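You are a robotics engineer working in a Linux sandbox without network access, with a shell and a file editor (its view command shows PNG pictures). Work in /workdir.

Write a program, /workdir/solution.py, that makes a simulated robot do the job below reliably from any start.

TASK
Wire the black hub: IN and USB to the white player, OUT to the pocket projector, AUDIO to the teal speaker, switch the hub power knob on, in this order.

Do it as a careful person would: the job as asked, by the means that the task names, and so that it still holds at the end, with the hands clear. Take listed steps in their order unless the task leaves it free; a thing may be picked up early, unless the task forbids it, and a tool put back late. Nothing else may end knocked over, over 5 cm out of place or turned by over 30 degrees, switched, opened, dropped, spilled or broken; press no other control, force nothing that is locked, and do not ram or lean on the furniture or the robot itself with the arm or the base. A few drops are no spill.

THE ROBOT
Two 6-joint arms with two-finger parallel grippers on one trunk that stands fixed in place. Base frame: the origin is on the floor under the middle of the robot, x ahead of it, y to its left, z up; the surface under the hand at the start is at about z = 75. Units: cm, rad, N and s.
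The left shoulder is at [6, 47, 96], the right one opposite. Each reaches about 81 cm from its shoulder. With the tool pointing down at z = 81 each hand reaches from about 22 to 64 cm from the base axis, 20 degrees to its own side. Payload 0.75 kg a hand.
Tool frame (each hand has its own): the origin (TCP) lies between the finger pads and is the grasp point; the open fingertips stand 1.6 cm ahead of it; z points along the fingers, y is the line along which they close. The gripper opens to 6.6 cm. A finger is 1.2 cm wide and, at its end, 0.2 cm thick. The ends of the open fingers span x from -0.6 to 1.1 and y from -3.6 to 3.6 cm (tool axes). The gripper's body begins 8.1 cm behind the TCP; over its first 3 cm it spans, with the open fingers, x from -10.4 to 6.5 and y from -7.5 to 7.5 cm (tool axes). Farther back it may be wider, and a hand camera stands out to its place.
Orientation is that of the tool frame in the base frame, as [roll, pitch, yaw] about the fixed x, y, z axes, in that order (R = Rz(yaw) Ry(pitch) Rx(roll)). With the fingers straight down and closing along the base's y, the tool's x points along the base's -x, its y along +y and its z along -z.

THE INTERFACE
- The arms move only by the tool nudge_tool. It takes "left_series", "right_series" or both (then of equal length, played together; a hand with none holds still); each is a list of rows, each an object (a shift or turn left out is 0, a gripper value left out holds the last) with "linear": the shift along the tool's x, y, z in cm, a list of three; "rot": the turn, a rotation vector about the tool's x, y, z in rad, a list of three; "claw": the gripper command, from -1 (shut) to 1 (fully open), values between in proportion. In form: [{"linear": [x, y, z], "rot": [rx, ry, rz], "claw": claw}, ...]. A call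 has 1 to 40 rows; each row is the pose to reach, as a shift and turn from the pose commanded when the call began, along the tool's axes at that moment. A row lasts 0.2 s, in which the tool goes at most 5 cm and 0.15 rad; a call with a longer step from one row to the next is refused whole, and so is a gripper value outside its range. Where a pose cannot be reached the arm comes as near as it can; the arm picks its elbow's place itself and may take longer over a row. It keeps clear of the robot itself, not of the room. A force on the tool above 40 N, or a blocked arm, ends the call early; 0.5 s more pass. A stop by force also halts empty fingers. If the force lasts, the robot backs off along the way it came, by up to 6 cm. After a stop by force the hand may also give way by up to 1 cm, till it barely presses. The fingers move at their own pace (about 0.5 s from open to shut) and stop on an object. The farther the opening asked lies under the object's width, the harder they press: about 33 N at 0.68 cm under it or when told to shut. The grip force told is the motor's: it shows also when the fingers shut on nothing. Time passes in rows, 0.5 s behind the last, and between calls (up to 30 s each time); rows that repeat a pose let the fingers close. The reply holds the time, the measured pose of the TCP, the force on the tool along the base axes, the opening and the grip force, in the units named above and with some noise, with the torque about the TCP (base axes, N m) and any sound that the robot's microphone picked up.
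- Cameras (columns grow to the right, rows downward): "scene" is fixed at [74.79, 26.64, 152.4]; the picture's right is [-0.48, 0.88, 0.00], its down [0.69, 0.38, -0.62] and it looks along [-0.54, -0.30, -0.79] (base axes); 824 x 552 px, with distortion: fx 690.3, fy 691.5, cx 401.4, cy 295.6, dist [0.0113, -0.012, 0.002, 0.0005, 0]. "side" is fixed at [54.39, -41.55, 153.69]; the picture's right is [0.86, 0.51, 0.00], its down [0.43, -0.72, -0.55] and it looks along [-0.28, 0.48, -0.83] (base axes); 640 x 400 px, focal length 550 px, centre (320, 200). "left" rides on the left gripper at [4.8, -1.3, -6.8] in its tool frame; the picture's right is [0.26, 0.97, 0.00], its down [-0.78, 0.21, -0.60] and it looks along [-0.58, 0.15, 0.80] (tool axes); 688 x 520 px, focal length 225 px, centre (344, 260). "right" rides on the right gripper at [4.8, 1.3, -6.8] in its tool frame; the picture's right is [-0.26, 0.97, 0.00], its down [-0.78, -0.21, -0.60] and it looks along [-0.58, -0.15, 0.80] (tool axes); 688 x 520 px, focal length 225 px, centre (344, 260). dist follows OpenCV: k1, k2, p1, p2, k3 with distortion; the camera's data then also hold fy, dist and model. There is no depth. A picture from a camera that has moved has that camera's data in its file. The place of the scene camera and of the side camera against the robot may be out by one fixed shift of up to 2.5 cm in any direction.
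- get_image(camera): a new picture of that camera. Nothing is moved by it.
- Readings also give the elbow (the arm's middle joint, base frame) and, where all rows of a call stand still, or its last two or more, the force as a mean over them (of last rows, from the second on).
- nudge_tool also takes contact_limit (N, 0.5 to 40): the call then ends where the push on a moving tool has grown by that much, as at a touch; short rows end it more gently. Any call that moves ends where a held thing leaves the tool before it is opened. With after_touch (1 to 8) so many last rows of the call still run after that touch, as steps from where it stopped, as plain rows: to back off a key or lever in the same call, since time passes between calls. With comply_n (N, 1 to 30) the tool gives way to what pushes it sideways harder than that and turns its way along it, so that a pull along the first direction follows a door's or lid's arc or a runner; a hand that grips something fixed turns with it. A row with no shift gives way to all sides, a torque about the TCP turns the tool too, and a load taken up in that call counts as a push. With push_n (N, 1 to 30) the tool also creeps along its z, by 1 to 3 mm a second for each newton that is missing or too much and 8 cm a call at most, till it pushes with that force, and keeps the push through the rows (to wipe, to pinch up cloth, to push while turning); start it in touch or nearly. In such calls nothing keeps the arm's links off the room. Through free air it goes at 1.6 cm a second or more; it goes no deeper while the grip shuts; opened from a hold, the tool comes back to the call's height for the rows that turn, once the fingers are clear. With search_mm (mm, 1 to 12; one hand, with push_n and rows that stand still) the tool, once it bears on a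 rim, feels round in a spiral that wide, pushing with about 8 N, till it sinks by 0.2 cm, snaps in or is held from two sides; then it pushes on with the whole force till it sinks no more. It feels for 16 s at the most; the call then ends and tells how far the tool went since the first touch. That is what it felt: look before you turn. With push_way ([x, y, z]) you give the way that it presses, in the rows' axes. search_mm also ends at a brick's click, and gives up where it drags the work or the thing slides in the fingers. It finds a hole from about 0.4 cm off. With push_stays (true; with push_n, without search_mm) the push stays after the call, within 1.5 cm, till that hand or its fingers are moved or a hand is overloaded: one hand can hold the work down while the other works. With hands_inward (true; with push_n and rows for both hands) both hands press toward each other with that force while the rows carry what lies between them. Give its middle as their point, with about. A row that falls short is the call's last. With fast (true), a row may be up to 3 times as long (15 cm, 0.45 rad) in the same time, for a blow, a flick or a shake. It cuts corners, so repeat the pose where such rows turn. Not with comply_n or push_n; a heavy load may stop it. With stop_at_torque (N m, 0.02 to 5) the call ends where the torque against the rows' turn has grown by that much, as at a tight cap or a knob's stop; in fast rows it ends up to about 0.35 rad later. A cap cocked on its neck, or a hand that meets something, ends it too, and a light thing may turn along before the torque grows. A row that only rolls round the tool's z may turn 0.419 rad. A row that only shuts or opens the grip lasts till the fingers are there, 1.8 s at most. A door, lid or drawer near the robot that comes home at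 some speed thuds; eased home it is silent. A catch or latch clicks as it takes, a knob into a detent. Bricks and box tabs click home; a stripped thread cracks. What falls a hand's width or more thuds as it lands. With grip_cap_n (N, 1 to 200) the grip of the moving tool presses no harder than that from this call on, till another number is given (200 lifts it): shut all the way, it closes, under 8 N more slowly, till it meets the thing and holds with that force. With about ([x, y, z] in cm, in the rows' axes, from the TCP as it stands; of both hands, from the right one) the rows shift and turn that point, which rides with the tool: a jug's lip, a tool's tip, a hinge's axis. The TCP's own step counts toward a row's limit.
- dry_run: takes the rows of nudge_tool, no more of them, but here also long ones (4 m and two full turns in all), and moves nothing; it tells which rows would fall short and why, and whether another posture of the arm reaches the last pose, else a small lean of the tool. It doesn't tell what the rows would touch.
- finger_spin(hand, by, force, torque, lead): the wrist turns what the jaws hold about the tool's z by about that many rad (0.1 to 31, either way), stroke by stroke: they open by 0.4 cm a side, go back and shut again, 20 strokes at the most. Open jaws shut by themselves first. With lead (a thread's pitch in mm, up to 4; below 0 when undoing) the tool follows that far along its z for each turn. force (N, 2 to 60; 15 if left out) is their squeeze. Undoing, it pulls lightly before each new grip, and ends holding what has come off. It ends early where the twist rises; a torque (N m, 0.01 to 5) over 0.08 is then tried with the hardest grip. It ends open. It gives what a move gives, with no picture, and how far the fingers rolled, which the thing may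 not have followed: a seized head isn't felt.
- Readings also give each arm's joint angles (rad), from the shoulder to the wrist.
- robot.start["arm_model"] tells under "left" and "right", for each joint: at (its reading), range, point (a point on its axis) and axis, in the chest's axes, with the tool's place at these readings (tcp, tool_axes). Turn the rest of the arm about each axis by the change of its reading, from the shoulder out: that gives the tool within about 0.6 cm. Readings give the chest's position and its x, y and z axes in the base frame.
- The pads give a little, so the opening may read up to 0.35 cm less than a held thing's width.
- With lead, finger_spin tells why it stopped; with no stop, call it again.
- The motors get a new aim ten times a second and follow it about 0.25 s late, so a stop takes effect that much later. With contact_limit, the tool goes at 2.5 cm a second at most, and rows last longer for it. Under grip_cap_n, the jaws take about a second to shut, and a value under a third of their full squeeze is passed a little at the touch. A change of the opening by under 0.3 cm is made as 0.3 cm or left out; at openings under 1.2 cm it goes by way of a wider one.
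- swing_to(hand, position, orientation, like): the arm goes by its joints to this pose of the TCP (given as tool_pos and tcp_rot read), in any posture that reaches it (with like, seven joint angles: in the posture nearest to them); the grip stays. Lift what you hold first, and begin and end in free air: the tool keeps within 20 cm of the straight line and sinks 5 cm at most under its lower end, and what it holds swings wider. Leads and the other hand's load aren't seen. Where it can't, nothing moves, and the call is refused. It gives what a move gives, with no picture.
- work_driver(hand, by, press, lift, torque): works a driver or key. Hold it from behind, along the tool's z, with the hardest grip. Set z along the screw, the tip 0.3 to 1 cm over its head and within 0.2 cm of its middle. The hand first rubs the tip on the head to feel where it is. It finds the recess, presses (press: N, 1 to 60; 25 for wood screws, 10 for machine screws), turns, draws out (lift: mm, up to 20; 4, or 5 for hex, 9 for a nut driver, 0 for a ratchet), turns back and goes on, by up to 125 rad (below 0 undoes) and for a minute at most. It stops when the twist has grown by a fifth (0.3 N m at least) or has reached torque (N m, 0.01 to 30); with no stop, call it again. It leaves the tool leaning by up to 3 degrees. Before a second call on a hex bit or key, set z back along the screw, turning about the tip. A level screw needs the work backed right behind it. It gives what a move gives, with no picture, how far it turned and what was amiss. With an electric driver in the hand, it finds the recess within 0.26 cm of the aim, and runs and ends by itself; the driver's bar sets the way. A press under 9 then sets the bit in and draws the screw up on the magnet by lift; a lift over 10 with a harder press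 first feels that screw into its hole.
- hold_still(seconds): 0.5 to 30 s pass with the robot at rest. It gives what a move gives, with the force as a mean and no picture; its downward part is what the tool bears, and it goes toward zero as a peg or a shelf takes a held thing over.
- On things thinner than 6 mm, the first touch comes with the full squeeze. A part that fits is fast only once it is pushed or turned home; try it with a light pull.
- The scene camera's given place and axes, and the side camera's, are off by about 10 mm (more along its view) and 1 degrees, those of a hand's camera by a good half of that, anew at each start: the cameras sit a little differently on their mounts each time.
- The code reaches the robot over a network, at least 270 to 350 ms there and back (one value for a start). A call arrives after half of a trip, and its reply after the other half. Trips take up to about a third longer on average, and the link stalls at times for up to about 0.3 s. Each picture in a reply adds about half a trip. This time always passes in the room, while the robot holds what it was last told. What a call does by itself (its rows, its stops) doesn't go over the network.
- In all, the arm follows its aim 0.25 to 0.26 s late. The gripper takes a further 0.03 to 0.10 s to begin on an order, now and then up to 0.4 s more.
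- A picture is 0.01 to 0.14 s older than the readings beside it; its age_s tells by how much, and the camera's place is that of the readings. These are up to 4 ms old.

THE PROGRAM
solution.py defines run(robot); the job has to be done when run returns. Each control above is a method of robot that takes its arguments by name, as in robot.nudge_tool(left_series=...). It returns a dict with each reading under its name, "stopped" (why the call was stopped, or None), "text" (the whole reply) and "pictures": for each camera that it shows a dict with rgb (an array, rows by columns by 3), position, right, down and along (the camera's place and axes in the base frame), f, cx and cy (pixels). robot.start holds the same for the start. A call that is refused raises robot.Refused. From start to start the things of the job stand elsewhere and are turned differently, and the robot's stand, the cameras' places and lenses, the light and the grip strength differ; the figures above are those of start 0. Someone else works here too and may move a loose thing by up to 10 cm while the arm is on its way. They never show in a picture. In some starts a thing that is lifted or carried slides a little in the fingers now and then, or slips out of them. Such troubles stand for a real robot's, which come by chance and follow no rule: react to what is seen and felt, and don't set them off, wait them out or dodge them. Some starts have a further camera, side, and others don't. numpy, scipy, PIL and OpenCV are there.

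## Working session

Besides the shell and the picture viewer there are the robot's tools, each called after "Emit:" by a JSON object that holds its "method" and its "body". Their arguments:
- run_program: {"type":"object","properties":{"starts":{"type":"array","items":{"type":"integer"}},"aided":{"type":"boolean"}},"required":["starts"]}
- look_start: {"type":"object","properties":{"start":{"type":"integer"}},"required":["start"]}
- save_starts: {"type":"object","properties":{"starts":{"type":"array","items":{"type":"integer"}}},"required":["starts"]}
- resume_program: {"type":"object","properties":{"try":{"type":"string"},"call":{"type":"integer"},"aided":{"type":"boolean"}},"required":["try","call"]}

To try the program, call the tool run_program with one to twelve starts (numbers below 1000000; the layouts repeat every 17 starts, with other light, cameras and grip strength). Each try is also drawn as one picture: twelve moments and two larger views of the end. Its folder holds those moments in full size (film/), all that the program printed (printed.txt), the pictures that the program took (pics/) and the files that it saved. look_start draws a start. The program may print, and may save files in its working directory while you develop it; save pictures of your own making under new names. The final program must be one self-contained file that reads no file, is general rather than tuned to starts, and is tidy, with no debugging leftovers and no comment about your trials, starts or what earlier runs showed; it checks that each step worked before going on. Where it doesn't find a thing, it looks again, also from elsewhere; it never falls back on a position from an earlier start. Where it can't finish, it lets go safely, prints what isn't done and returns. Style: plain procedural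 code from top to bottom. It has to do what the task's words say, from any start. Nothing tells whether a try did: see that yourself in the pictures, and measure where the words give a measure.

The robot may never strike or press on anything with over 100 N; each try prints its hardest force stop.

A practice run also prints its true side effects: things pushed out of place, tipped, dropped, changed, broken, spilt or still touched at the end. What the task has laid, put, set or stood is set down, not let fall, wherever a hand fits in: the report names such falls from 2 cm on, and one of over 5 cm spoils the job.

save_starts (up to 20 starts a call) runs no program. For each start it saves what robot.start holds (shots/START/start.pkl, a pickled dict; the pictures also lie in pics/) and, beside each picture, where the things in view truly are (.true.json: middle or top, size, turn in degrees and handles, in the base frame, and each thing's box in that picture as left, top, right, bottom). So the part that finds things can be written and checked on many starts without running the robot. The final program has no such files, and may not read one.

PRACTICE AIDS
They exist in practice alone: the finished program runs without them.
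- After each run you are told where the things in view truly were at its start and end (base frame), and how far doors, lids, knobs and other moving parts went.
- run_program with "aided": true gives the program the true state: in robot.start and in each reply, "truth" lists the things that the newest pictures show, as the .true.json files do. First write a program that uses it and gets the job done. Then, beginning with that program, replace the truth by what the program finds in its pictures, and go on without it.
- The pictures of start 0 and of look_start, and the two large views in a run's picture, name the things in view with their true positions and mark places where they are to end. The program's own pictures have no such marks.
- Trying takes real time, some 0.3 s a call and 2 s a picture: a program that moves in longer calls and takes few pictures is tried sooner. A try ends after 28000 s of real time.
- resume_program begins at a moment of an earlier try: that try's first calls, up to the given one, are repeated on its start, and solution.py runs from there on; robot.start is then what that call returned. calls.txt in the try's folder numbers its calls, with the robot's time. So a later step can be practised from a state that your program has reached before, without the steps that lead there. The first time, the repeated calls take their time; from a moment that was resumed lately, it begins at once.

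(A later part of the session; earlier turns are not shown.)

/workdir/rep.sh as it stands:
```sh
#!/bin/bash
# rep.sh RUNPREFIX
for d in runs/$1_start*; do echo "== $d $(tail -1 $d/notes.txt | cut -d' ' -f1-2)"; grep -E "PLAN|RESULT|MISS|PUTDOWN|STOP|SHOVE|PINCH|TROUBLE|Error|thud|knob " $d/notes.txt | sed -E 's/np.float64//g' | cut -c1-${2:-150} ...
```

```bash
cd /workdir && cat src/c_board.py src/d_survey.py src/dev.py
```

```text
# ---------------------------------------------------------------- the board's lettering

def arc(x, y, rx, ry, first, last):
    return [(x + rx * np.cos(a), y + ry * np.sin(a)) for a in np.radians(np.linspace(first, last, 13))]


# Bold letters, 100 units high: advance and pen strokes.
GLYPHS = {
    "A": (105, [[(11, -9), (50, 98), (55, 98), (94, -9)], [(28, 33), (77, 33)]]),
    "B": (105, [[(20, -9), (20, 109)], [(20, 92)] + arc(60, 72, 22, 20, 90, -90) + [(20, 52)],
                arc(62, 30, 26, 22, 90, -90) + [(20, 8)]]),
    "D": (105, [[(20, -9), (20, 109)], [(20, 92)] + arc(50, 50, 38, 42, 90, -90) + [(20, 8)]]),
    "E": (97, [[(20, -9), (20, 109)], [(20, 92), (80, 92)], [(20, 51), (76, 51)], [(20, 8), (83, 8)]]),
    "F": (89, [[(20, -9), (20, 109)], [(20, 92), (76, 92)], [(20, 48), (74, 48)]]),
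    "I": (40, [[(20, -9), (20, 109)]]),
    "N": (105, [[(19, -9), (19, 109)], [(86, -9), (86, 109)], [(22, 100), (83, 0)]]),
    "O": (113, [arc(56.5, 50, 40, 43, 0, 180) + arc(56.5, 50, 40, 43, 180, 360)]),
    "S": (97, [arc(48, 73, 30, 20, 15, 250) + arc(49, 28, 32, 21, 70, -168)]),
    "T": (89, [[(10, 92), (79, 92)], [(44.5, 92), (44.5, -9)]]),
    "U": (105, [[(19, 109)] + arc(52.5, 39, 33.5, 32, 180, 360) + [(86, 109)]]),
    "V": (97, [[(9, 109), (46, 3), (51, 3), (88, 109)]]),
}
MARGIN = 45


def make_label(word, middle, down, height, ink):
    """A printed word: its bitmap, the boxes round its letters and where its pixels lie."""
    width = sum(GLYPHS[letter][0] for letter in word) + 2 * MARGIN
    bitmap, x, letters = np.zeros((100 + 2 * MARGIN, width), np.uint8), MARGIN, []
    for letter in word:
        advance, strokes = GLYPHS[letter]
        for stroke in strokes:
            line = [((x + u - 0.5) * 8, (MARGIN + 99.5 - v) * 8) for u, v in stroke]
            cv2.polylines(bitmap, [np.int32(line)], False, 255, 17, cv2.LINE_AA, 3)
        if letter != "I":
            letters.append((x - 12, x + advance + 12))
        x += advance
    bitmap[:MARGIN - 1] = bitmap[MARGIN + 101:] = 0
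    axes = np.array([-Y, down]) * height / 100
    return SimpleNamespace(
        bitmap=cv2.GaussianBlur(np.float32(bitmap) * ink, (0, 0), 2), letters=letters,
        word=[(MARGIN - 20, width - MARGIN + 20)], axes=axes, facing=np.cross(down, -Y),
        corner=np.array(middle) - (np.array(bitmap.shape[::-1]) - 1) / 2 @ axes)


def make_labels():
    labels = [make_label("OFF", (6.665, 3.057, 6.2), -X, 0.923, 1),
              make_label("ON", (6.675, -2.716, 6.2), -X, 0.94, 1)]
    for word, y, height, ink, top in SOCKETS.values():
        labels.append(make_label(word, (0, y + 0.007, SOCKET_Z - 2), -Z, height, ink))
        narrow = 0.977 if word in ("USB", "OUT") else 1
        labels.append(make_label(word, (0.86, y + 0.01, top), -X, height * narrow, ink))
    return labels


def project(camera, points):
    local = (np.asarray(points, float) - camera.p) @ camera.R
    return local[..., :2] / np.maximum(local[..., 2:], 1e-3) * camera.f + camera.centre


def shifted(camera, change):
    return SimpleNamespace(**{**vars(camera), "p": camera.p + change[:3], "R": turn(change[3:]) @ camera.R})


def best_match(grey, template, mask, corner, reach):
    """Score and sub-pixel shift of the masked template near its expected corner."""
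    size, count = np.array(template.shape[::-1]), float(mask.sum())
    low, high = np.maximum(corner - reach, 0), np.minimum(corner + size + reach, grey.shape[::-1])
    if count < 45 or (high - low < size + 3).any():
        return 0, None
    window = grey[low[1]:high[1], low[0]:high[0]]
    window = window - window.mean()
    template = (template - (template * mask).sum() / count) * mask
    total = cv2.matchTemplate(window, mask, cv2.TM_CCORR)
    spread = cv2.matchTemplate(window * window, mask, cv2.TM_CCORR) - total ** 2 / count
    score = cv2.matchTemplate(window, template / (norm(template) + 1e-9), cv2.TM_CCORR)
    score /= np.sqrt(np.maximum(spread, 0) + 4 * count)
    _, best, _, (i, j) = cv2.minMaxLoc(score)
    if not (0 < i < score.shape[1] - 1 and 0 < j < score.shape[0] - 1):
        return 0, None
    z = score[j - 1:j + 2, i - 1:i + 2].astype(float)
    slope = np.array([z[1, 2] - z[1, 0], z[2, 1] - z[0, 1]]) / 2
    twist = (z[2, 2] + z[0, 0] - z[0, 2] - z[2, 0]) / 4
    bend = np.array([[z[1, 2] + z[1, 0] - 2 * z[1, 1], twist], [twist, z[2, 1] + z[0, 1] - 2 * z[1, 1]]])
    if np.linalg.det(bend) < 1e-5:
        return 0, None
    return best, low - corner + [i, j] + np.clip(-np.linalg.solve(bend, slope), -1, 1)


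def match_lettering(grey, camera, reach, whole_words, least):
    """Pairs of a point on the board and the pixel where its word or letter is seen, best first."""
    found = []
    for label in S.labels:
        rows, columns = label.bitmap.shape
        outline = np.float32([(0, 0), (columns - 1, 0), (columns - 1, rows - 1), (0, rows - 1)])
        points = label.corner + outline @ label.axes
        sight, pixels = camera.p - points.mean(0), project(camera, points)
        low, high = np.floor(pixels.min(0)).astype(int) - 3, np.ceil(pixels.max(0)).astype(int) + 4
        if (sight @ label.facing < 0.15 * norm(sight) or (high - low).max() > 400
                or ((points - camera.p) @ camera.R[:, 2]).min() < 2
                or (high < 0).any() or (low > grey.shape[::-1]).any()):
            continue
        warp = cv2.getPerspectiveTransform(outline, np.float32((pixels - low) * 3 + 1))
        drawn = cv2.warpPerspective(label.bitmap, warp, tuple((high - low) * 3))
        drawn = cv2.GaussianBlur(drawn, (0, 0), 2.2)[1::3, 1::3]
        for left, right in label.word if whole_words else label.letters:
            top, bottom = MARGIN - 25, MARGIN + 125
            box = label.corner + np.array([(left, top), (right, top), (right, bottom), (left, bottom)]) @ label.axes
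            quad = project(camera, box)
            a, b = np.floor(quad.min(0)).astype(int), np.ceil(quad.max(0)).astype(int) + 1
            template = drawn[a[1] - low[1]:b[1] - low[1], a[0] - low[0]:b[0] - low[0]]
            mask = cv2.fillConvexPoly(np.zeros(template.shape, np.float32), np.int32((quad - a) * 8), 1, 8, 3)
            score, shift = best_match(grey, template, mask, a, reach)
            if score > least:
                found.append((score, box.mean(0), project(camera, box.mean(0)) + shift))
    found.sort(key=lambda match: -match[0])
    return np.array([match[1] for match in found]), np.array([match[2] for match in found])


def pixel_jacobian(camera, points):
    """How the points' pixels change with the camera's shift and turn."""
    sight = points - camera.p
    local = sight @ camera.R
    rates = np.zeros((len(points), 2, 3))
    rates[:, 0, 0] = rates[:, 1, 1] = camera.f / local[:, 2]
    rates[:, :, 2] = -camera.f * local[:, :2] / local[:, 2:] ** 2
    rates = rates @ camera.R.T
    return np.concatenate([-rates, np.cross(rates, sight[:, None])], 2)


def fit_camera(guess, trust, points, pixels, noise):
    """The camera pose that explains the matches, its information matrix and the pixel errors."""
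    change = np.zeros(6)
    for k in range(10):
        camera = shifted(guess, change)
        miss, rates = pixels - project(camera, points), pixel_jacobian(camera, points)
        weight = 1 / (1 + (miss ** 2).sum(1) / (2 * noise * max(1, 2.0 ** (5 - k))) ** 2) / noise ** 2
        information = np.einsum("n,nij,nik->jk", weight, rates, rates)
        change += np.linalg.solve(information + trust, np.einsum("n,nij,ni->j", weight, rates, miss) - trust @ change)
    camera = shifted(guess, change)
    return camera, information, np.linalg.norm(pixels - project(camera, points), axis=1)


def register(rgb, guess, doubt):
    """True camera pose from the lettering, with its information matrix; None if too little shows."""
    grey = np.float32(rgb) @ np.float32([0.3, 0.5, 0.2])
    trust = np.linalg.inv(doubt)
    spread = np.sqrt(np.diag(doubt))
    reach = int(np.clip(3 * guess.f * (spread[:3].max() / max(guess.p[2], 10) + spread[3:].max()), 5, 130))
    best = (5 if reach < 12 else 11, None, None)
    for point, pixel in list(zip(*match_lettering(grey, guess, reach, True, 0.55)))[:8]:
        camera = fit_camera(guess, trust, point[None], pixel[None], 1)[0]
        for near, words, least, noise in ((min(reach, 12), True, 0.6, 1.5), (4, True, 0.65, 0.7),
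                                          (3, False, 0.75, 0.4), (2, False, 0.78, 0.2)):
            points, pixels = match_lettering(grey, camera, near, words, least)
            if not len(points):
                break
            camera, information, miss = fit_camera(guess, trust, points, pixels, noise)
        else:
            if (miss < 0.6).sum() > best[0]:
                best = (miss < 0.6).sum(), camera, information
        if best[1] is not None and (reach < 12 or best[0] > 24):
            break
    note("register", reach, best[0] if best[1] is not None else 0)
    return best[1:]


# ---------------------------------------------------------------- calibration

# Fitted: the board's place and turn; for each arm six joint offsets and its camera's shift and turn.
ARM_DOUBT = [0.02, 0.012, 0.012, 0.07, 0.05, 0.05, 0.6, 0.6, 0.6, 0.01, 0.01, 0.01]
FIT_DOUBT = np.array([10, 10, 1.0, 0.08] + 2 * ARM_DOUBT)
PICTURE_NOISE = np.diag(np.array([0.025] * 3 + [0.0012] * 3) ** 2)


def camera_at(hand, q):
    """The hand camera's pose in the board frame, and how it depends on the fitted values."""
    arm = S.arm[hand]
    offsets, shift, spin = errors_of(hand)
    p, R, points, axes = forward(hand, q + offsets)
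    eye = p + R @ (arm.eye + shift)
    rates, first = np.zeros((6, len(S.fit))), 4 + 12 * HANDS.index(hand)
    rates[:3, :3] = -np.eye(3)
    rates[:, 3] = -np.r_[np.cross(Z, eye - S.fit[:3]), Z]
    rates[:, first:first + 6] = jacobian(eye, points, axes)
    rates[:3, first + 6:first + 9] = rates[3:, first + 9:first + 12] = R
    return (*to_board(eye, R @ turn(spin) @ arm.eye_axes), np.kron(np.eye(2), turn(-S.fit[3] * Z)) @ rates)


def calibrate():
    """Fit the board's place and the arms' errors to all sightings of the lettering."""
    for _ in range(3):
        total, pull = np.diag(FIT_DOUBT ** -2.0), (S.guess - S.fit) / FIT_DOUBT ** 2
        for hand, q, camera, weight in S.sightings:
            p, R, rates = camera_at(hand, q)
            miss = np.r_[camera.p - p, turn_of(camera.R @ R.T)]
            if len(S.sightings) > 8:
                weight = weight / max(1, np.sqrt(miss @ weight @ miss / 20))
            total += rates.T @ weight @ rates
            pull += rates.T @ weight @ miss
        S.doubt = np.linalg.inv(total)
        S.fit = S.fit + S.doubt @ pull


def look(hand, learn=True):
    """Take a picture; any lettering in it improves the calibration."""
    picture = S.robot.get_image(camera=hand)["pictures"][hand]
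    arm = S.arm[hand]
    R = picture_axes(picture) @ arm.eye_axes.T
    q = inverse(hand, picture["position"] - R @ arm.eye, R, arm.q)
    arm.q = arm.q if q is None else q
    p, R, rates = camera_at(hand, arm.q)
    view = SimpleNamespace(p=p, R=R, f=picture["f"], centre=np.array([picture["cx"], picture["cy"]]),
                           shades=cv2.GaussianBlur(np.float32(picture["rgb"]), (0, 0), 0.55), maps={}, leads=None,
                           hand=hand, q=arm.q, opening=arm.opening)
    seen, information = register(picture["rgb"], view, rates @ S.doubt @ rates.T + 16 * PICTURE_NOISE)
    view.true = seen
    if seen is not None:
        note("off", seen.p - p, np.degrees(turn_of(seen.R @ R.T)))
    if seen is not None and learn:
        weight = information @ np.linalg.inv(np.eye(6) + PICTURE_NOISE @ information)
        S.sightings.append((hand, arm.q, SimpleNamespace(p=seen.p, R=seen.R), weight))
        calibrate()
        view.p, view.R, _ = camera_at(hand, arm.q)
    keep(view)
    return view



# ---------------------------------------------------------------- survey

def look_at(hand, target, distance, R, opening=None):
    """A picture with the target in the open part of the view, short of the fingertips."""
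    p = np.asarray(target, float) - R @ (S.arm[hand].eye + distance * np.array([-0.12, 0, 1]))
    move(hand, [within_reach(hand, p, R, REACH - 1)], opening=opening)
    return look(hand)


def park(hand):
    """Up and to the hand's own side, clear of the work and of the other arm."""
    p, R = tool_pose(hand)
    move(hand, [((p[0], p[1], max(p[2], 16)), R), to_board(np.array([24, 36 * SIDE[hand], 100.0]), tool_axes())])


def find_board(hand):
    """Look over the table from one place after another till the lettering shows."""
    for x, y in ((48, 6), (46, 18), (38, 6), (46, -4), (56, 14), (38, 26)):
        if not S.sightings:
            S.guess[:2] = S.fit[:2] = x, (y - 4) * SIDE[hand]
        look_at(hand, to_board(np.array([x, y * SIDE[hand], 80.0]), np.eye(3))[0], 28, tool_axes(0, 0.3), 2.0)
        if any(sighting[0] == hand for sighting in S.sightings):
            return
    raise Trouble(f"the {hand} hand's camera does not find the hub")


def survey(hand):
    """Views of the lettering from varied postures calibrate this arm and its camera."""
    find_board(hand)
    side = SIDE[hand]
    for y, distance, heading, tilt, lean in ((9, 21, 0, 0.45, 0), (10, 18, -0.8, 0.3, 0), (7, 17, 0.7, 0.35, -0.1),
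                                             (14, 18, 0, 0, -0.4), (16, 16, 0, 0.6, 0.3), (6, 15, -0.3, 0.55, 0),
                                             (19, 16, 0.1, 0.1, 0)):
        look_at(hand, (1, y * side, 5.5), distance, tool_axes(heading * side, tilt, lean * side))
    note('fit', hand, len(S.sightings), S.fit[:4], np.degrees(errors_of(hand)[0]), errors_of(hand)[1], np.degrees(errors_of(hand)[2]))
    if sum(sighting[0] == hand for sighting in S.sightings) < 4:
        raise Trouble(f"the {hand} hand's camera sees too little of the lettering")

# ---- development only
import pickle, traceback, time
DEV = SimpleNamespace(lines=[], views=[], calls=[], n=0, truth=None, t=0)
def fmt(a):
    if isinstance(a, (np.ndarray, list, tuple)):
        try: return '[' + ' '.join(('%.2f' % v).rstrip('0').rstrip('.') for v in np.ravel(a)) + ']'
        except Exception: return str(a)
    if isinstance(a, (float, np.floating)): return '%.2f' % a
    return str(a)
def note(*a):
    DEV.lines.append('%d %.0fs ' % (DEV.n, DEV.t) + ' '.join(fmt(x) for x in a))
def keep(view):
    d = {k: v for k, v in vars(view).items() if k not in ('shades', 'maps', 'leads', 'true')}
    d.update(n=DEV.n, tool=tool_pose(view.hand), truth=DEV.truth, fit=S.fit.copy(), tag=getattr(DEV, 'tag', ''),
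             true=None if view.true is None else (view.true.p, view.true.R))
    DEV.views.append(d)
class Spy:
    def __init__(s, robot): s.r = robot; s.start = robot.start; s.Refused = robot.Refused; DEV.truth = robot.start.get('truth')
    def __getattr__(s, name):
        def call(**kw):
            r = getattr(s.r, name)(**kw)
            DEV.n += 1; DEV.t = r.get('time_s', DEV.t)
            if r.get('truth'): DEV.truth = r['truth']
            DEV.calls.append((name, kw, {k: v for k, v in r.items() if k != 'pictures'}))
            if r.get('stopped'): note('STOPPED', r['stopped'])
            for l in r['text'].split('\n'):
                if not l.startswith(('left_', 'right_', 'chest', 'time_s', 'taken', 'left joints', 'right joints')): note('TEXT', l)
            return r
        return call
_run = run
def run(robot):
    t = time.process_time()
    if RESUME:
        g = globals(); _connect = connect; skip = []
        def _begin(r):
            restore(r, RESUME); S.labels = make_labels(); S.shapes = {c: plug_shape(c) for c in LEADS}; skip.extend(S.done)
        g.update(begin=_begin, survey_arms=lambda: None, connect=lambda c, s: skip.remove(s) if s in skip else _connect(c, s))
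    try: _run(Spy(robot))
    except Exception:
        note(traceback.format_exc()); print(traceback.format_exc()[-600:])
    finally:
        open('notes.txt', 'w').write('\n'.join(DEV.lines) + '\n')
        pickle.dump(dict(views=DEV.views, calls=DEV.calls, start={k: v for k, v in robot.start.items() if k != 'pictures'},
                         arm={h: vars(a) for h, a in S.arm.items()}, fit=S.fit), open('dev.pkl', 'wb'))
        print('cpu %.0f' % (time.process_time() - t), ' ' * getattr(DEV, 'pad', 0))

def mark(name, **extra):
    state = {k: v for k, v in vars(S).items() if k not in ('robot', 'reply', 'overview', 'labels', 'shapes')}
    if S.hold: return
    pickle.dump((state, extra, DEV.n), open('mark_%s_%d.pkl' % (name, DEV.n), 'wb'))
    note('MARK', name)
def restore(robot, path):
    state, extra, DEV.n = pickle.load(open(path, 'rb'))
    vars(S).update(state); S.robot = robot; S.reply = robot.start
    for a in S.arm.values(): a.unsure = getattr(a, 'unsure', 0)
    return SimpleNamespace(**extra)

def truth_note(colour, plug):
    if not DEV.truth: return
    if not hasattr(S, 'knob'): S.knob = [u for u in S.robot.start['truth'] if 'knob' in u['name']][0]['centre']
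    c = plug.p + plug.R[:, 0] * (LEADS[colour].nose - 4.4) / 2
    ts = [(np.array(t['centre']) - [S.knob[0] - 5.0, S.knob[1], 75], t) for t in DEV.truth if t['name'].startswith(colour) and t['name'].endswith('plug')]
    if ts:
        t = min(ts, key=lambda t: norm(t[0] - c))
        DEV.lines[-1] += ' || est-true ' + fmt(c - t[0]) + ' yaw %d tilt %s' % (t[1]['yaw'] + 90, t[1].get('tilt'))
def brief(plug):
    return '(%s rpy %s %.2f%s)' % (fmt(plug.p), fmt(np.degrees(Rotation.from_matrix(plug.R).as_euler('xyz')).round()), plug.support, '' if getattr(plug, 'on_table', True) else ' RAISED')
RESUME = None
```

```bash
cd /workdir && cat src/e_plugs.py; ./rep.sh 015 200 | tail -75
```

```text
# ---------------------------------------------------------------- finding plugs

# A plug's own frame: the origin is the middle of its body's front face, x runs along the nose.
# A plug that gets no nearer to its socket than rim has missed the opening.
LEADS = {
    "red": SimpleNamespace(width=2.0, height=1.2, nose=0.9, rim=0.72, flat=True, sockets=("hub IN", "player VIDEO")),
    "white": SimpleNamespace(width=1.7, height=1.1, nose=0.9, rim=0.72, flat=True, sockets=("hub USB", "player USB")),
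    "blue": SimpleNamespace(width=2.0, height=1.2, nose=0.9, rim=0.72, flat=True, sockets=("hub OUT", "projector VIDEO")),
    "green": SimpleNamespace(width=1.2, height=1.2, nose=1.4, rim=0.85, flat=False, sockets=("hub AUDIO", "speaker AUDIO")),
}
BODY = 3.4
# The mounting board, the row of devices and the knob, as lowest and highest corners.
FIXTURES = np.array([[(-1.1, -35.6, 0), (9, 25.6, 1.6)], [(0, -25, 0), (7.5, 24.6, 6.2)],
                     [(0, -34.6, 0), (7.5, -25, 6.8)], [(3.9, -1.2, 0), (6.4, 1.2, 7.8)]])
CELL = 0.15
GRID = np.stack(np.meshgrid(np.arange(-32, 6, CELL), np.arange(-46, 52, CELL), [0], indexing="ij"), -1)[:, :, 0]
# How far a fit may shift a plug along its own axes (cm) and turn it about them (rad).
LYING = (0.5, 0.5, 0.03, 0.015, 0.015, 0.2)
ANYHOW = (0.7, 0.7, 0.7, 0.4, 0.4, 0.3)
SWELL = 0.5


def socket_at(name):
    return np.array([0, SOCKETS[name][1], SOCKET_Z])


def seated_box(name):
    return socket_at(name) - (4.4, 1.0, 0.6), socket_at(name) + (0, 1.0, 0.6)


def heading_of(R):
    return float(np.arctan2(R[1, 0], R[0, 0]))


def middle_of(plug):
    return plug.p - plug.R[:, 0] * BODY / 2


def clearest(plugs):
    return max(plugs, key=lambda plug: plug.support)


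def box_corners(low, high):
    return np.array([(x, y, z) for x in (low[0], high[0]) for y in (low[1], high[1]) for z in (low[2], high[2])])


def rings(*sections):
    angles = np.linspace(0, 2 * np.pi, 32, endpoint=False)
    return np.array([(x, radius * np.cos(a), radius * np.sin(a)) for x, radius in sections for a in angles])


def plug_shape(colour):
    """Convex point sets: the body, the strain relief and the start of the cord."""
    lead, edge, bloom = LEADS[colour], 0.21, 0.01
    if lead.flat:
        half = np.array([0, lead.width, lead.height]) / 2 - edge + bloom
        ball = rings(*[(edge * np.cos(a), edge * np.sin(a)) for a in np.linspace(0, np.pi, 7)])[::2]
        body = (box_corners(-half - BODY * X, half)[:, None] + ball).reshape(-1, 3)
    else:
        radius = lead.width / 2 + bloom
        body = rings((0, radius - 0.07), (-0.07, radius), (0.07 - BODY, radius), (-BODY, radius - 0.07))
    return body, rings((-BODY, 0.443), (-BODY - 1, 0.31)), rings((-BODY - 1, 0.25), (-BODY - 1.8, 0.4))


def colour_map(view, colour):
    """How much each pixel has the lead's colour, from 0 to 1."""
    r, g, b = view.shades.transpose(2, 0, 1)
    if colour == "red":
        level = (np.minimum(r - 4 * g + 3 * b, 0.8 * (r - np.maximum(g, b))) / (r + 25) - 0.08) / 0.22
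    elif colour == "blue":
        level = (b - np.maximum(r, g)) / (b + 25) / 0.25
    elif colour == "green":
        level = (g - np.maximum(r, b)) / (g + 25) / 0.3
    else:
        low, high = np.minimum(np.minimum(r, g), b), np.maximum(np.maximum(r, g), b)
        level = np.minimum((low - 35) / 40, (low / (high + 1) - 0.42) / 0.25)
    return np.clip(level, 0, 1)


def loose_map(view, colour):
    """The colour map without the table's sheen, the devices and the plugs that are in."""
    level = colour_map(view, colour)
    if colour == "white":
        low, size = view.shades.min(2), int(3.2 * view.f / max(view.p[2] - 1, 5))
        sheen = cv2.morphologyEx(low, cv2.MORPH_OPEN, np.ones((size, size), np.uint8))
        level = np.clip(np.minimum((low - np.maximum(sheen + 12, 45)) / np.clip(140 - 0.6 * sheen, 25, 60),
                                   (low / (view.shades.max(2) + 1) - 0.58) / 0.2), 0, 1)
    for box in list(FIXTURES[1:]) + [seated_box(name) for name in S.done]:
        corners = box_corners(*box)
        corners = np.linspace(corners, corners[np.arange(8) ^ 2], 12).reshape(-1, 3)
        corners = corners[(corners - view.p) @ view.R[:, 2] > 1]
        if len(corners) > 2:
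            cv2.fillConvexPoly(level, cv2.convexHull(np.int32(project(view, corners))), 0)
    return level


def sample(image, pixels, outside=0.0):
    pixels = np.float32(pixels)
    return cv2.remap(image, pixels[..., 0], pixels[..., 1], cv2.INTER_LINEAR, borderValue=outside)


def clutter(views, points):
    """The share of these points at which all the pictures show some lead."""
    for view in views:
        if view.leads is None:
            view.leads = np.max([loose_map(view, colour) for colour in LEADS], 0)
    return float(np.min([sample(view.leads, project(view, points[None])) for view in views], 0).mean())


def plug_outline(view, colour, p, R):
    """Points of the plug that lie on its outline in the picture, and the outward normals there."""
    parts = [part @ R.T + p for part in S.shapes[colour]]
    parts = [part[cv2.convexHull(np.float32(project(view, part)), returnPoints=False).ravel()] for part in parts]
    hulls = [project(view, part) for part in parts]
    sides = [np.roll(hull, -1, 0) - hull for hull in hulls]
    lengths = [np.linalg.norm(side, axis=1) + 1e-9 for side in sides]
    normals = [side[:, ::-1] * (1, -1) / length[:, None] for side, length in zip(sides, lengths)]
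    outline = []
    for k in (0, 1):
        ends = np.cumsum(lengths[k])
        along = np.linspace(0, ends[-1], int(np.clip(ends[-1] / 1.5, 8, 140)), endpoint=False)
        i = np.searchsorted(ends, along)
        share = ((ends[i] - along) / lengths[k][i])[:, None]
        points = parts[k][i] * share + np.roll(parts[k], -1, 0)[i] * (1 - share)
        pixels = project(view, points)[:, None]
        outside = np.min([((pixels - hulls[j]) * normals[j]).sum(2).max(1) for j in (1 - k, 2)], 0)
        outline.append(np.hstack([points, normals[k][i]])[outside > 1])
    return np.hsplit(np.vstack(outline), [3])


def edge_offsets(view, coloured, pixels, normals, reach):
    """How far out along each normal the plug ends, and how clear that edge is."""
    steps = np.arange(-reach - 1.5, reach + 1.6, 0.5)
    spots, steps = pixels[:, None] + steps[:, None] * normals[:, None], steps[3:-3]
    own, shade = sample(coloured, spots, 0.5), sample(view.shades, spots)
    jump = np.linalg.norm(shade[:, 2:-4] - shade[:, 4:-2], axis=2) / np.sqrt(shade[:, 3:-3].mean(2) + 15)
    strength = 0.7 * (own[:, :-6] - own[:, 6:]) + 0.6 * np.tanh(jump / 2) * np.minimum(2 * own[:, :-6], 1)
    best = np.argmax(strength * (1 - 0.4 * (steps / reach) ** 2), 1)
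    peak = (jump ** 4 + 1e-6) * (np.abs(steps - steps[best, None]) < 1.1)
    offsets = peak @ steps / peak.sum(1)
    edges = pixels + offsets[:, None] * normals
    inside = ((edges > 3) & (edges < np.array(coloured.shape[::-1]) - 4)).all(1)
    return offsets, np.clip(3 * strength[np.arange(len(best)), best] - 0.9, 0, 1) * inside


def fit_plug(views, colour, p, R, doubt, reach, pivot=BODY / 2):
    """The plug's pose near (p, R) that fits its outline in the pictures, and the share that fits."""
    for view in views:
        if colour not in view.maps:
            view.maps[colour] = colour_map(view, colour)
    # Fitted: the shift, the turn, and by how many pixels light and shade swell the outline.
    middle, change = p - R[:, 0] * pivot, np.zeros(7)
    trust = np.diag(np.r_[doubt, SWELL] ** -2.0)
    plug = SimpleNamespace(p=p, R=R, support=0.0)
    for near in (reach, reach, reach, 0.7 * reach, 0.5 * reach, 0.3 * reach, 0, 0, 0):
        near, rows = max(2, round(near)), []
        for view in views:
            if (middle_of(plug) - view.p) @ view.R[:, 2] < 4.5:
                return SimpleNamespace(p=p, R=R, support=0.0)
            points, normals = plug_outline(view, colour, plug.p, plug.R)
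            pixels = project(view, points) + change[6] * normals
            rates = -np.einsum("ni,nij->nj", normals, pixel_jacobian(view, points)[..., :3])
            rows.append(np.column_stack([*edge_offsets(view, view.maps[colour], pixels, normals, near), rates @ R,
                                         np.cross(points - middle - R @ change[:3], rates) @ R, np.ones(len(rates))]))
        rows = np.vstack(rows)
        miss, clear, rates, step = rows[:, 0], rows[:, 1], rows[:, 2:], np.zeros(7)
        for spread in (0.6 * near, 0.4 * near, 0.25 * near):
            weight = clear / (1 + ((miss - rates @ step) / spread) ** 2) ** 2 / (0.5 * near) ** 2
            step = np.linalg.solve(rates.T * weight @ rates + trust, rates.T * weight @ miss - trust @ change)
        change += step
        plug.R = R @ turn(change[3:6])
        plug.p = middle + R @ change[:3] + plug.R[:, 0] * pivot
        plug.support = float(np.mean(clear * (np.abs(miss - rates @ step) < 0.9)))
    return plug


def fit_with_cord(views, colour, middle, R, doubt, reach):
    """A fit whose support also counts the cord, which tells the plug's rear from its nose."""
    plug, cord = fit_plug(views, colour, middle + R[:, 0] * BODY / 2, R, doubt, reach), []
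    for view in views:
        line = project(view, plug.p - np.outer(BODY + np.linspace(1.4, 2.6, 6), plug.R[:, 0]))
        way, radius = line[-1] - line[0], 0.22 * view.f / norm(plug.p - view.p)
        normals = np.repeat([(1, -1), (-1, 1)], 6, 0) * way[::-1] / (norm(way) + 1e-6)
        pixels = np.tile(line, (2, 1)) + radius * normals
        cord.append(edge_offsets(view, view.maps[colour], pixels, normals, min(round(radius) + 1, 8))[1])
    plug.support *= 0.65 + 0.35 * np.mean(cord)
    plug.on_table = doubt is LYING
    return plug


def plug_stencils(colour, heading):
    """Top view weights for the body's footprint, and for the cord behind and the gap ahead."""
    lead, span = LEADS[colour], np.arange(-30, 31) * CELL
    along = span[:, None] * np.cos(heading) + span * np.sin(heading)
    across = np.abs(span * np.cos(heading) - span[:, None] * np.sin(heading))
    half, beside = lead.width / 2, np.abs(along) < BODY / 2 - 0.2
    nose = lead.nose if colour == "white" else 0
    areas = (beside & (across < half - 0.2), beside & (across > half + 0.15) & (across < half + 0.6),
             (along < -BODY / 2 - 0.2) & (along > -BODY / 2 - 0.7) & (across > 0.6) & (across < half + 0.3),
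             (along < -BODY / 2 - 0.2) & (along > -BODY / 2 - 2.2) & (across < 0.2),
             (along > BODY / 2 + nose + 0.5) & (along < BODY / 2 + nose + 1.6) & (across < 0.4))
    body, flanks, shoulders, cord, ahead = (np.float32(area / area.sum()) for area in areas)
    return 0.75 * body - 0.8 * flanks - 0.15 * shoulders, 0.25 * cord - 0.25 * ahead


def plug_near(views, colour, middle, heading):
    """The plug that the first picture shows about here: flat on the table, else propped up or on its side."""
    lead, reach = LEADS[colour], np.clip(0.4 * views[0].f / norm(middle - views[0].p), 4, 7)
    frames = [turn((heading + flip) * Z) for flip in (0, np.pi)]
    lying = clearest(fit_with_cord(views, colour, middle - R[:, 0] * back, R, LYING, reach)
                     for R in frames for back in (0, 0.55))
    if lying.support > 0.8 or len(views) == 1:
        return lying
    ray = middle - views[0].p
    middles = middle + np.arange(0, 5, 0.2)[:, None] * ray / ray[2]
    footprint = np.array([(x, y * lead.width, 0) for x in np.linspace(-1.6, 1.6, 9) for y in (-0.45, -0.2, 0.2, 0.45)])
    cover = sample(views[1].maps[colour], project(views[1], middles[:, None] + footprint @ frames[0].T)).mean(1)
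    middle = middles[cover > cover.max() - 0.04].mean(0)
    frames = [R @ turn(pitch * Y) @ turn(roll * X) for R in frames for pitch in (0, 0.45, -0.45)
              for roll in ((0, 1, -1) if lead.flat else (0,))]
    propped = clearest(fit_with_cord(views, colour, middle, R, ANYHOW, reach + 2) for R in frames)
    return propped if propped.support > lying.support + 0.1 and middle_of(propped)[2] > 0.4 else lying


def find_plugs(views, colour):
    """Loose plugs of this colour in the pictures, the clearest first."""
    lead, coloured = LEADS[colour], loose_map(views[0], colour)
    inset = 0.2 if lead.flat else 0.4
    low, middle, high = (sample(coloured, project(views[0], GRID + z * Z)) for z in (inset, 0.5, lead.height - inset))
    headings = np.radians(np.arange(0, 360, 10))
    scores = np.array([cv2.filter2D(np.minimum(low, high), -1, body) + cv2.filter2D(middle, -1, ends)
                       for body, ends in (plug_stencils(colour, heading) for heading in headings)])
    best, plugs = scores.max(0), []
    for _ in range(4):
        i, j = np.unravel_index(best.argmax(), best.shape)
        if best[i, j] < 0.33:
            break
        plugs.append(plug_near(views, colour, GRID[i, j] + lead.height / 2 * Z, headings[scores[:, i, j].argmax()]))
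        cv2.circle(best, (int(j), int(i)), int(1.6 / CELL), 0, -1)
    plugs.sort(key=lambda plug: -plug.support)
    return [plug for k, plug in enumerate(plugs) if all(apart(plug, better) for better in plugs[:k])]


def apart(plug, other):
    offset = other.R.T @ (middle_of(plug) - other.p)
    return np.hypot(offset[1], offset[2]) > 0.9 or not -BODY - 2.5 < offset[0] < 1.5
382 612s SHOVE speaker AUDIO 0.24 {'hand': 'right', 'tilt': (0.4363323129985824), 'lean': 0, 'back': 4.4, 'reversed': False}
391 627s RESULT speaker AUDIO snap 18 [0.23 0.23 0.18 -0.06]
417 675s knob right [38 44.55 48.7] 45.03 [0]
427 697s knob right [38 44.55 48.7] -45.37 [90]
== runs/015_start114 450 707s
40 72s PLAN red hub IN direct left [25 0] 1.50 False ([-9.37 25.82 0.67] rpy [-1 0 107] 0.83)
69 120s RESULT hub IN snap 18 [0.87 0.83 0.69 0.65 0.53 0.5 0.01]
81 138s PLAN red player VIDEO direct left [25 0] 1.50 False ([-6.1 19.74 0.73] rpy [-1 -1 94] 0.92 RAISED)
110 184s RESULT player VIDEO snap 18 [0.8 0.75 0.65 0.61 0.58 0.47 0.04]
122 200s PLAN white hub USB direct left [25 0] 1.50 False ([-17.43 21.42 0.62] rpy [-1 0 85] 0.86)
151 246s RESULT hub USB snap 18 [0.91 0.91 0.74 0.61 0.56 0.27 0.05]
163 263s PLAN white player USB direct left [25 0] 1.50 False ([-13.24 21.03 0.58] rpy [-0 0 85] 0.89)
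191 307s RESULT player USB snap 15 [0.82 0.75 0.56 0.49 0.27 0.01]
204 327s PLAN blue hub OUT direct right [25 0] 2.00 False ([-7.9 -31.19 0.61] rpy [0 0 -80] 0.91)
230 368s RESULT hub OUT NO 9 [0.93 0.93 0.92 0.9]
248 392s RESULT hub OUT snap 21 [0.91 0.77 0.7 0.68 0.57 0.34 0.18 0.01]
260 409s PLAN blue projector VIDEO direct right [25 0] 2.00 False ([-7.17 -14.24 0.61] rpy [0 -0 -68] 0.92)
290 458s RESULT projector VIDEO snap 21 [0.86 0.77 0.6 0.59 0.5 0.38 0.35 -0.28]
302 476s PLAN green hub AUDIO direct right [25 0] 1.50 False ([-17.14 -29.85 0.59] rpy [0 -0 -64] 0.88)
334 526s RESULT hub AUDIO snap 18 [1.25 1.25 1.22 0.9 0.63 0.61 -0.15]
346 543s PLAN green speaker AUDIO direct right [25 0] 1.50 False ([-13.32 -26.13 1.2] rpy [-2 -3 -67] 0.94 RAISED)
375 588s RESULT speaker AUDIO NO 9 [1.52 1.54 1.52 1.53]
392 610s RESULT speaker AUDIO NO 9 [1.52 1.55 1.54 1.54]
414 638s RESULT speaker AUDIO snap 24 [1.18 1.1 1.08 0.91 0.71 0.55 0.41 0.29 0.21]
440 686s knob left [26 -42.43 48.7] 46.33 [0]
450 707s knob left [26 -42.43 48.7] -45.12 [90]
== runs/015_start115 462 764s
40 75s PLAN red hub IN direct left [25 0] 2.00 False ([-8.05 17.93 0.61] rpy [-0 0 83] 0.86)
68 122s RESULT hub IN snap 15 [0.84 0.8 0.71 0.68 0.5 0.19]
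80 140s PLAN red player VIDEO direct left [25 0] 1.50 False ([-3.86 16.95 0.59] rpy [-0 0 78] 0.93)
110 188s RESULT player VIDEO snap 21 [0.83 0.82 0.72 0.63 0.6 0.53 0.3 0.03]
122 205s PLAN white hub USB direct left [25 0] 1.50 False ([-10.86 26.8 0.58] rpy [-0 0 81] 0.93)
132 225s STOPPED stopped in row 10 (left hand): the held thing left the tool; the commanded pose is now the measured one
132 225s MISS white the move with the plug was stopped
140 239s PLAN white hub USB direct left [25 0] 2.00 False ([-6.86 25.81 0.54] rpy [0 -0 80] 0.93)
166 282s RESULT hub USB NO 9 [0.84 0.83 0.82 0.81]
185 309s RESULT hub USB snap 24 [0.91 0.8 0.7 0.66 0.63 0.52 0.44 0.4 -0.08]
197 327s PLAN white player USB direct left [25 0] 1.50 False ([-9.58 24.07 0.65] rpy [0 -1 57] 0.93 RAISED)
226 374s RESULT player USB snap 18 [0.85 0.85 0.76 0.68 0.57 0.53 0.01]
239 396s PLAN blue hub OUT direct right [25 0] 1.50 False ([-9.04 -35 0.64] rpy [0 -0 -86] 0.91)
268 446s RESULT hub OUT snap 18 [0.88 0.74 0.65 0.61 0.49 0.46 -0.03]
280 465s PLAN blue projector VIDEO direct right [25 0] 1.50 False ([-6.84 -13.92 0.62] rpy [0 0 -74] 0.89)
306 509s RESULT projector VIDEO NO 9 [0.92 0.89 0.87 0.87]
321 529s RESULT projector VIDEO snap 12 [0.84 0.8 0.56 0.42 0.12]
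333 546s PLAN green hub AUDIO direct right [25 0] 1.50 False ([-20.03 -31.97 0.61] rpy [0 -0 -85] 0.95)
362 593s RESULT hub AUDIO NO 9 [1.19 1.19 1.23 1.22]
381 619s RESULT hub AUDIO snap 15 [0.88 0.79 0.55 0.36 0.21 -0.05]
393 637s PLAN green speaker AUDIO direct right [25 0] 1.50 False ([-16.96 -22.97 1.29] rpy [4 -11 -99] 0.94 RAISED)
426 692s RESULT speaker AUDIO snap 21 [1.36 1.35 1.15 0.89 0.7 0.59 0.56 0]
452 742s knob left [26 -43.03 48.7] 48.57 [0]
462 764s knob left [26 -43.03 48.7] -45.43 [90]
== runs/015_start118 441 747s
40 77s PLAN red hub IN direct left [25 0] 1.50 False ([-8.14 19.35 0.59] rpy [-0 0 61] 0.92)
70 127s RESULT hub IN snap 21 [0.9 0.83 0.73 0.6 0.46 0.37 0.36 -0.05]
82 145s PLAN red player VIDEO direct left [25 0] 1.50 False ([-6.73 13.75 0.61] rpy [-0 -0 59] 0.93)
93 165s MISS red the plug has turned in the fingers
94 167s STOPPED stopped in row 1 (left hand): the held thing left the tool; the commanded pose is now the measured one
94 167s PUTDOWN [-10.52 18.14 2.21] -0.00
106 188s PLAN red player VIDEO direct left [25 0] 2.00 False ([-6.58 13.07 0.61] rpy [-0 -0 64] 0.93)
132 231s RESULT player VIDEO NO 9 [0.92 0.93 0.92 0.91]
149 256s RESULT player VIDEO snap 18 [0.89 0.79 0.71 0.63 0.55 0.5 -0.01]
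161 274s PLAN white hub USB direct left [25 0] 1.50 False ([-17.73 25.06 0.56] rpy [-0 0 65] 0.92)
190 323s RESULT hub USB snap 18 [0.87 0.86 0.84 0.67 0.39 0.34 -0.04]
202 341s PLAN white player USB direct left [25 0] 1.50 False ([-14.2 23.37 0.57] rpy [-0 0 80] 0.93)
230 388s RESULT player USB snap 15 [0.87 0.79 0.7 0.56 0.36 0.06]
243 411s PLAN blue hub OUT direct right [25 0] 1.50 False ([-9.67 -36.72 0.62] rpy [1 0 -83] 0.92)
272 460s RESULT hub OUT snap 18 [0.73 0.73 0.56 0.45 0.38 0.18 -0.13]
284 480s PLAN blue projector VIDEO direct right [25 0] 2.00 False ([-8.2 -13.75 0.6] rpy [-0 -0 -76] 0.91)
313 528s RESULT projector VIDEO snap 18 [0.83 0.7 0.66 0.49 0.43 0.32 0.07]
325 546s PLAN green hub AUDIO direct right [25 0] 1.50 False ([-16.23 -30.14 0.63] rpy [-0 0 -72] 0.96)
359 600s RESULT hub AUDIO snap 24 [1.03 0.94 0.66 0.52 0.47 0.38 0.3 0.22 0.02]
371 618s PLAN green speaker AUDIO direct right [25 0] 1.50 False ([-13.84 -23.84 0.6] rpy [-0 -0 -82] 0.96)
405 675s RESULT speaker AUDIO snap 24 [1.21 1.05 0.91 0.68 0.57 0.47 0.41 0.38 -0.4]
431 726s knob left [20 -43.24 48.7] 46.14 [0]
441 747s knob left [20 -43.24 48.7] -45.55 [90]
```

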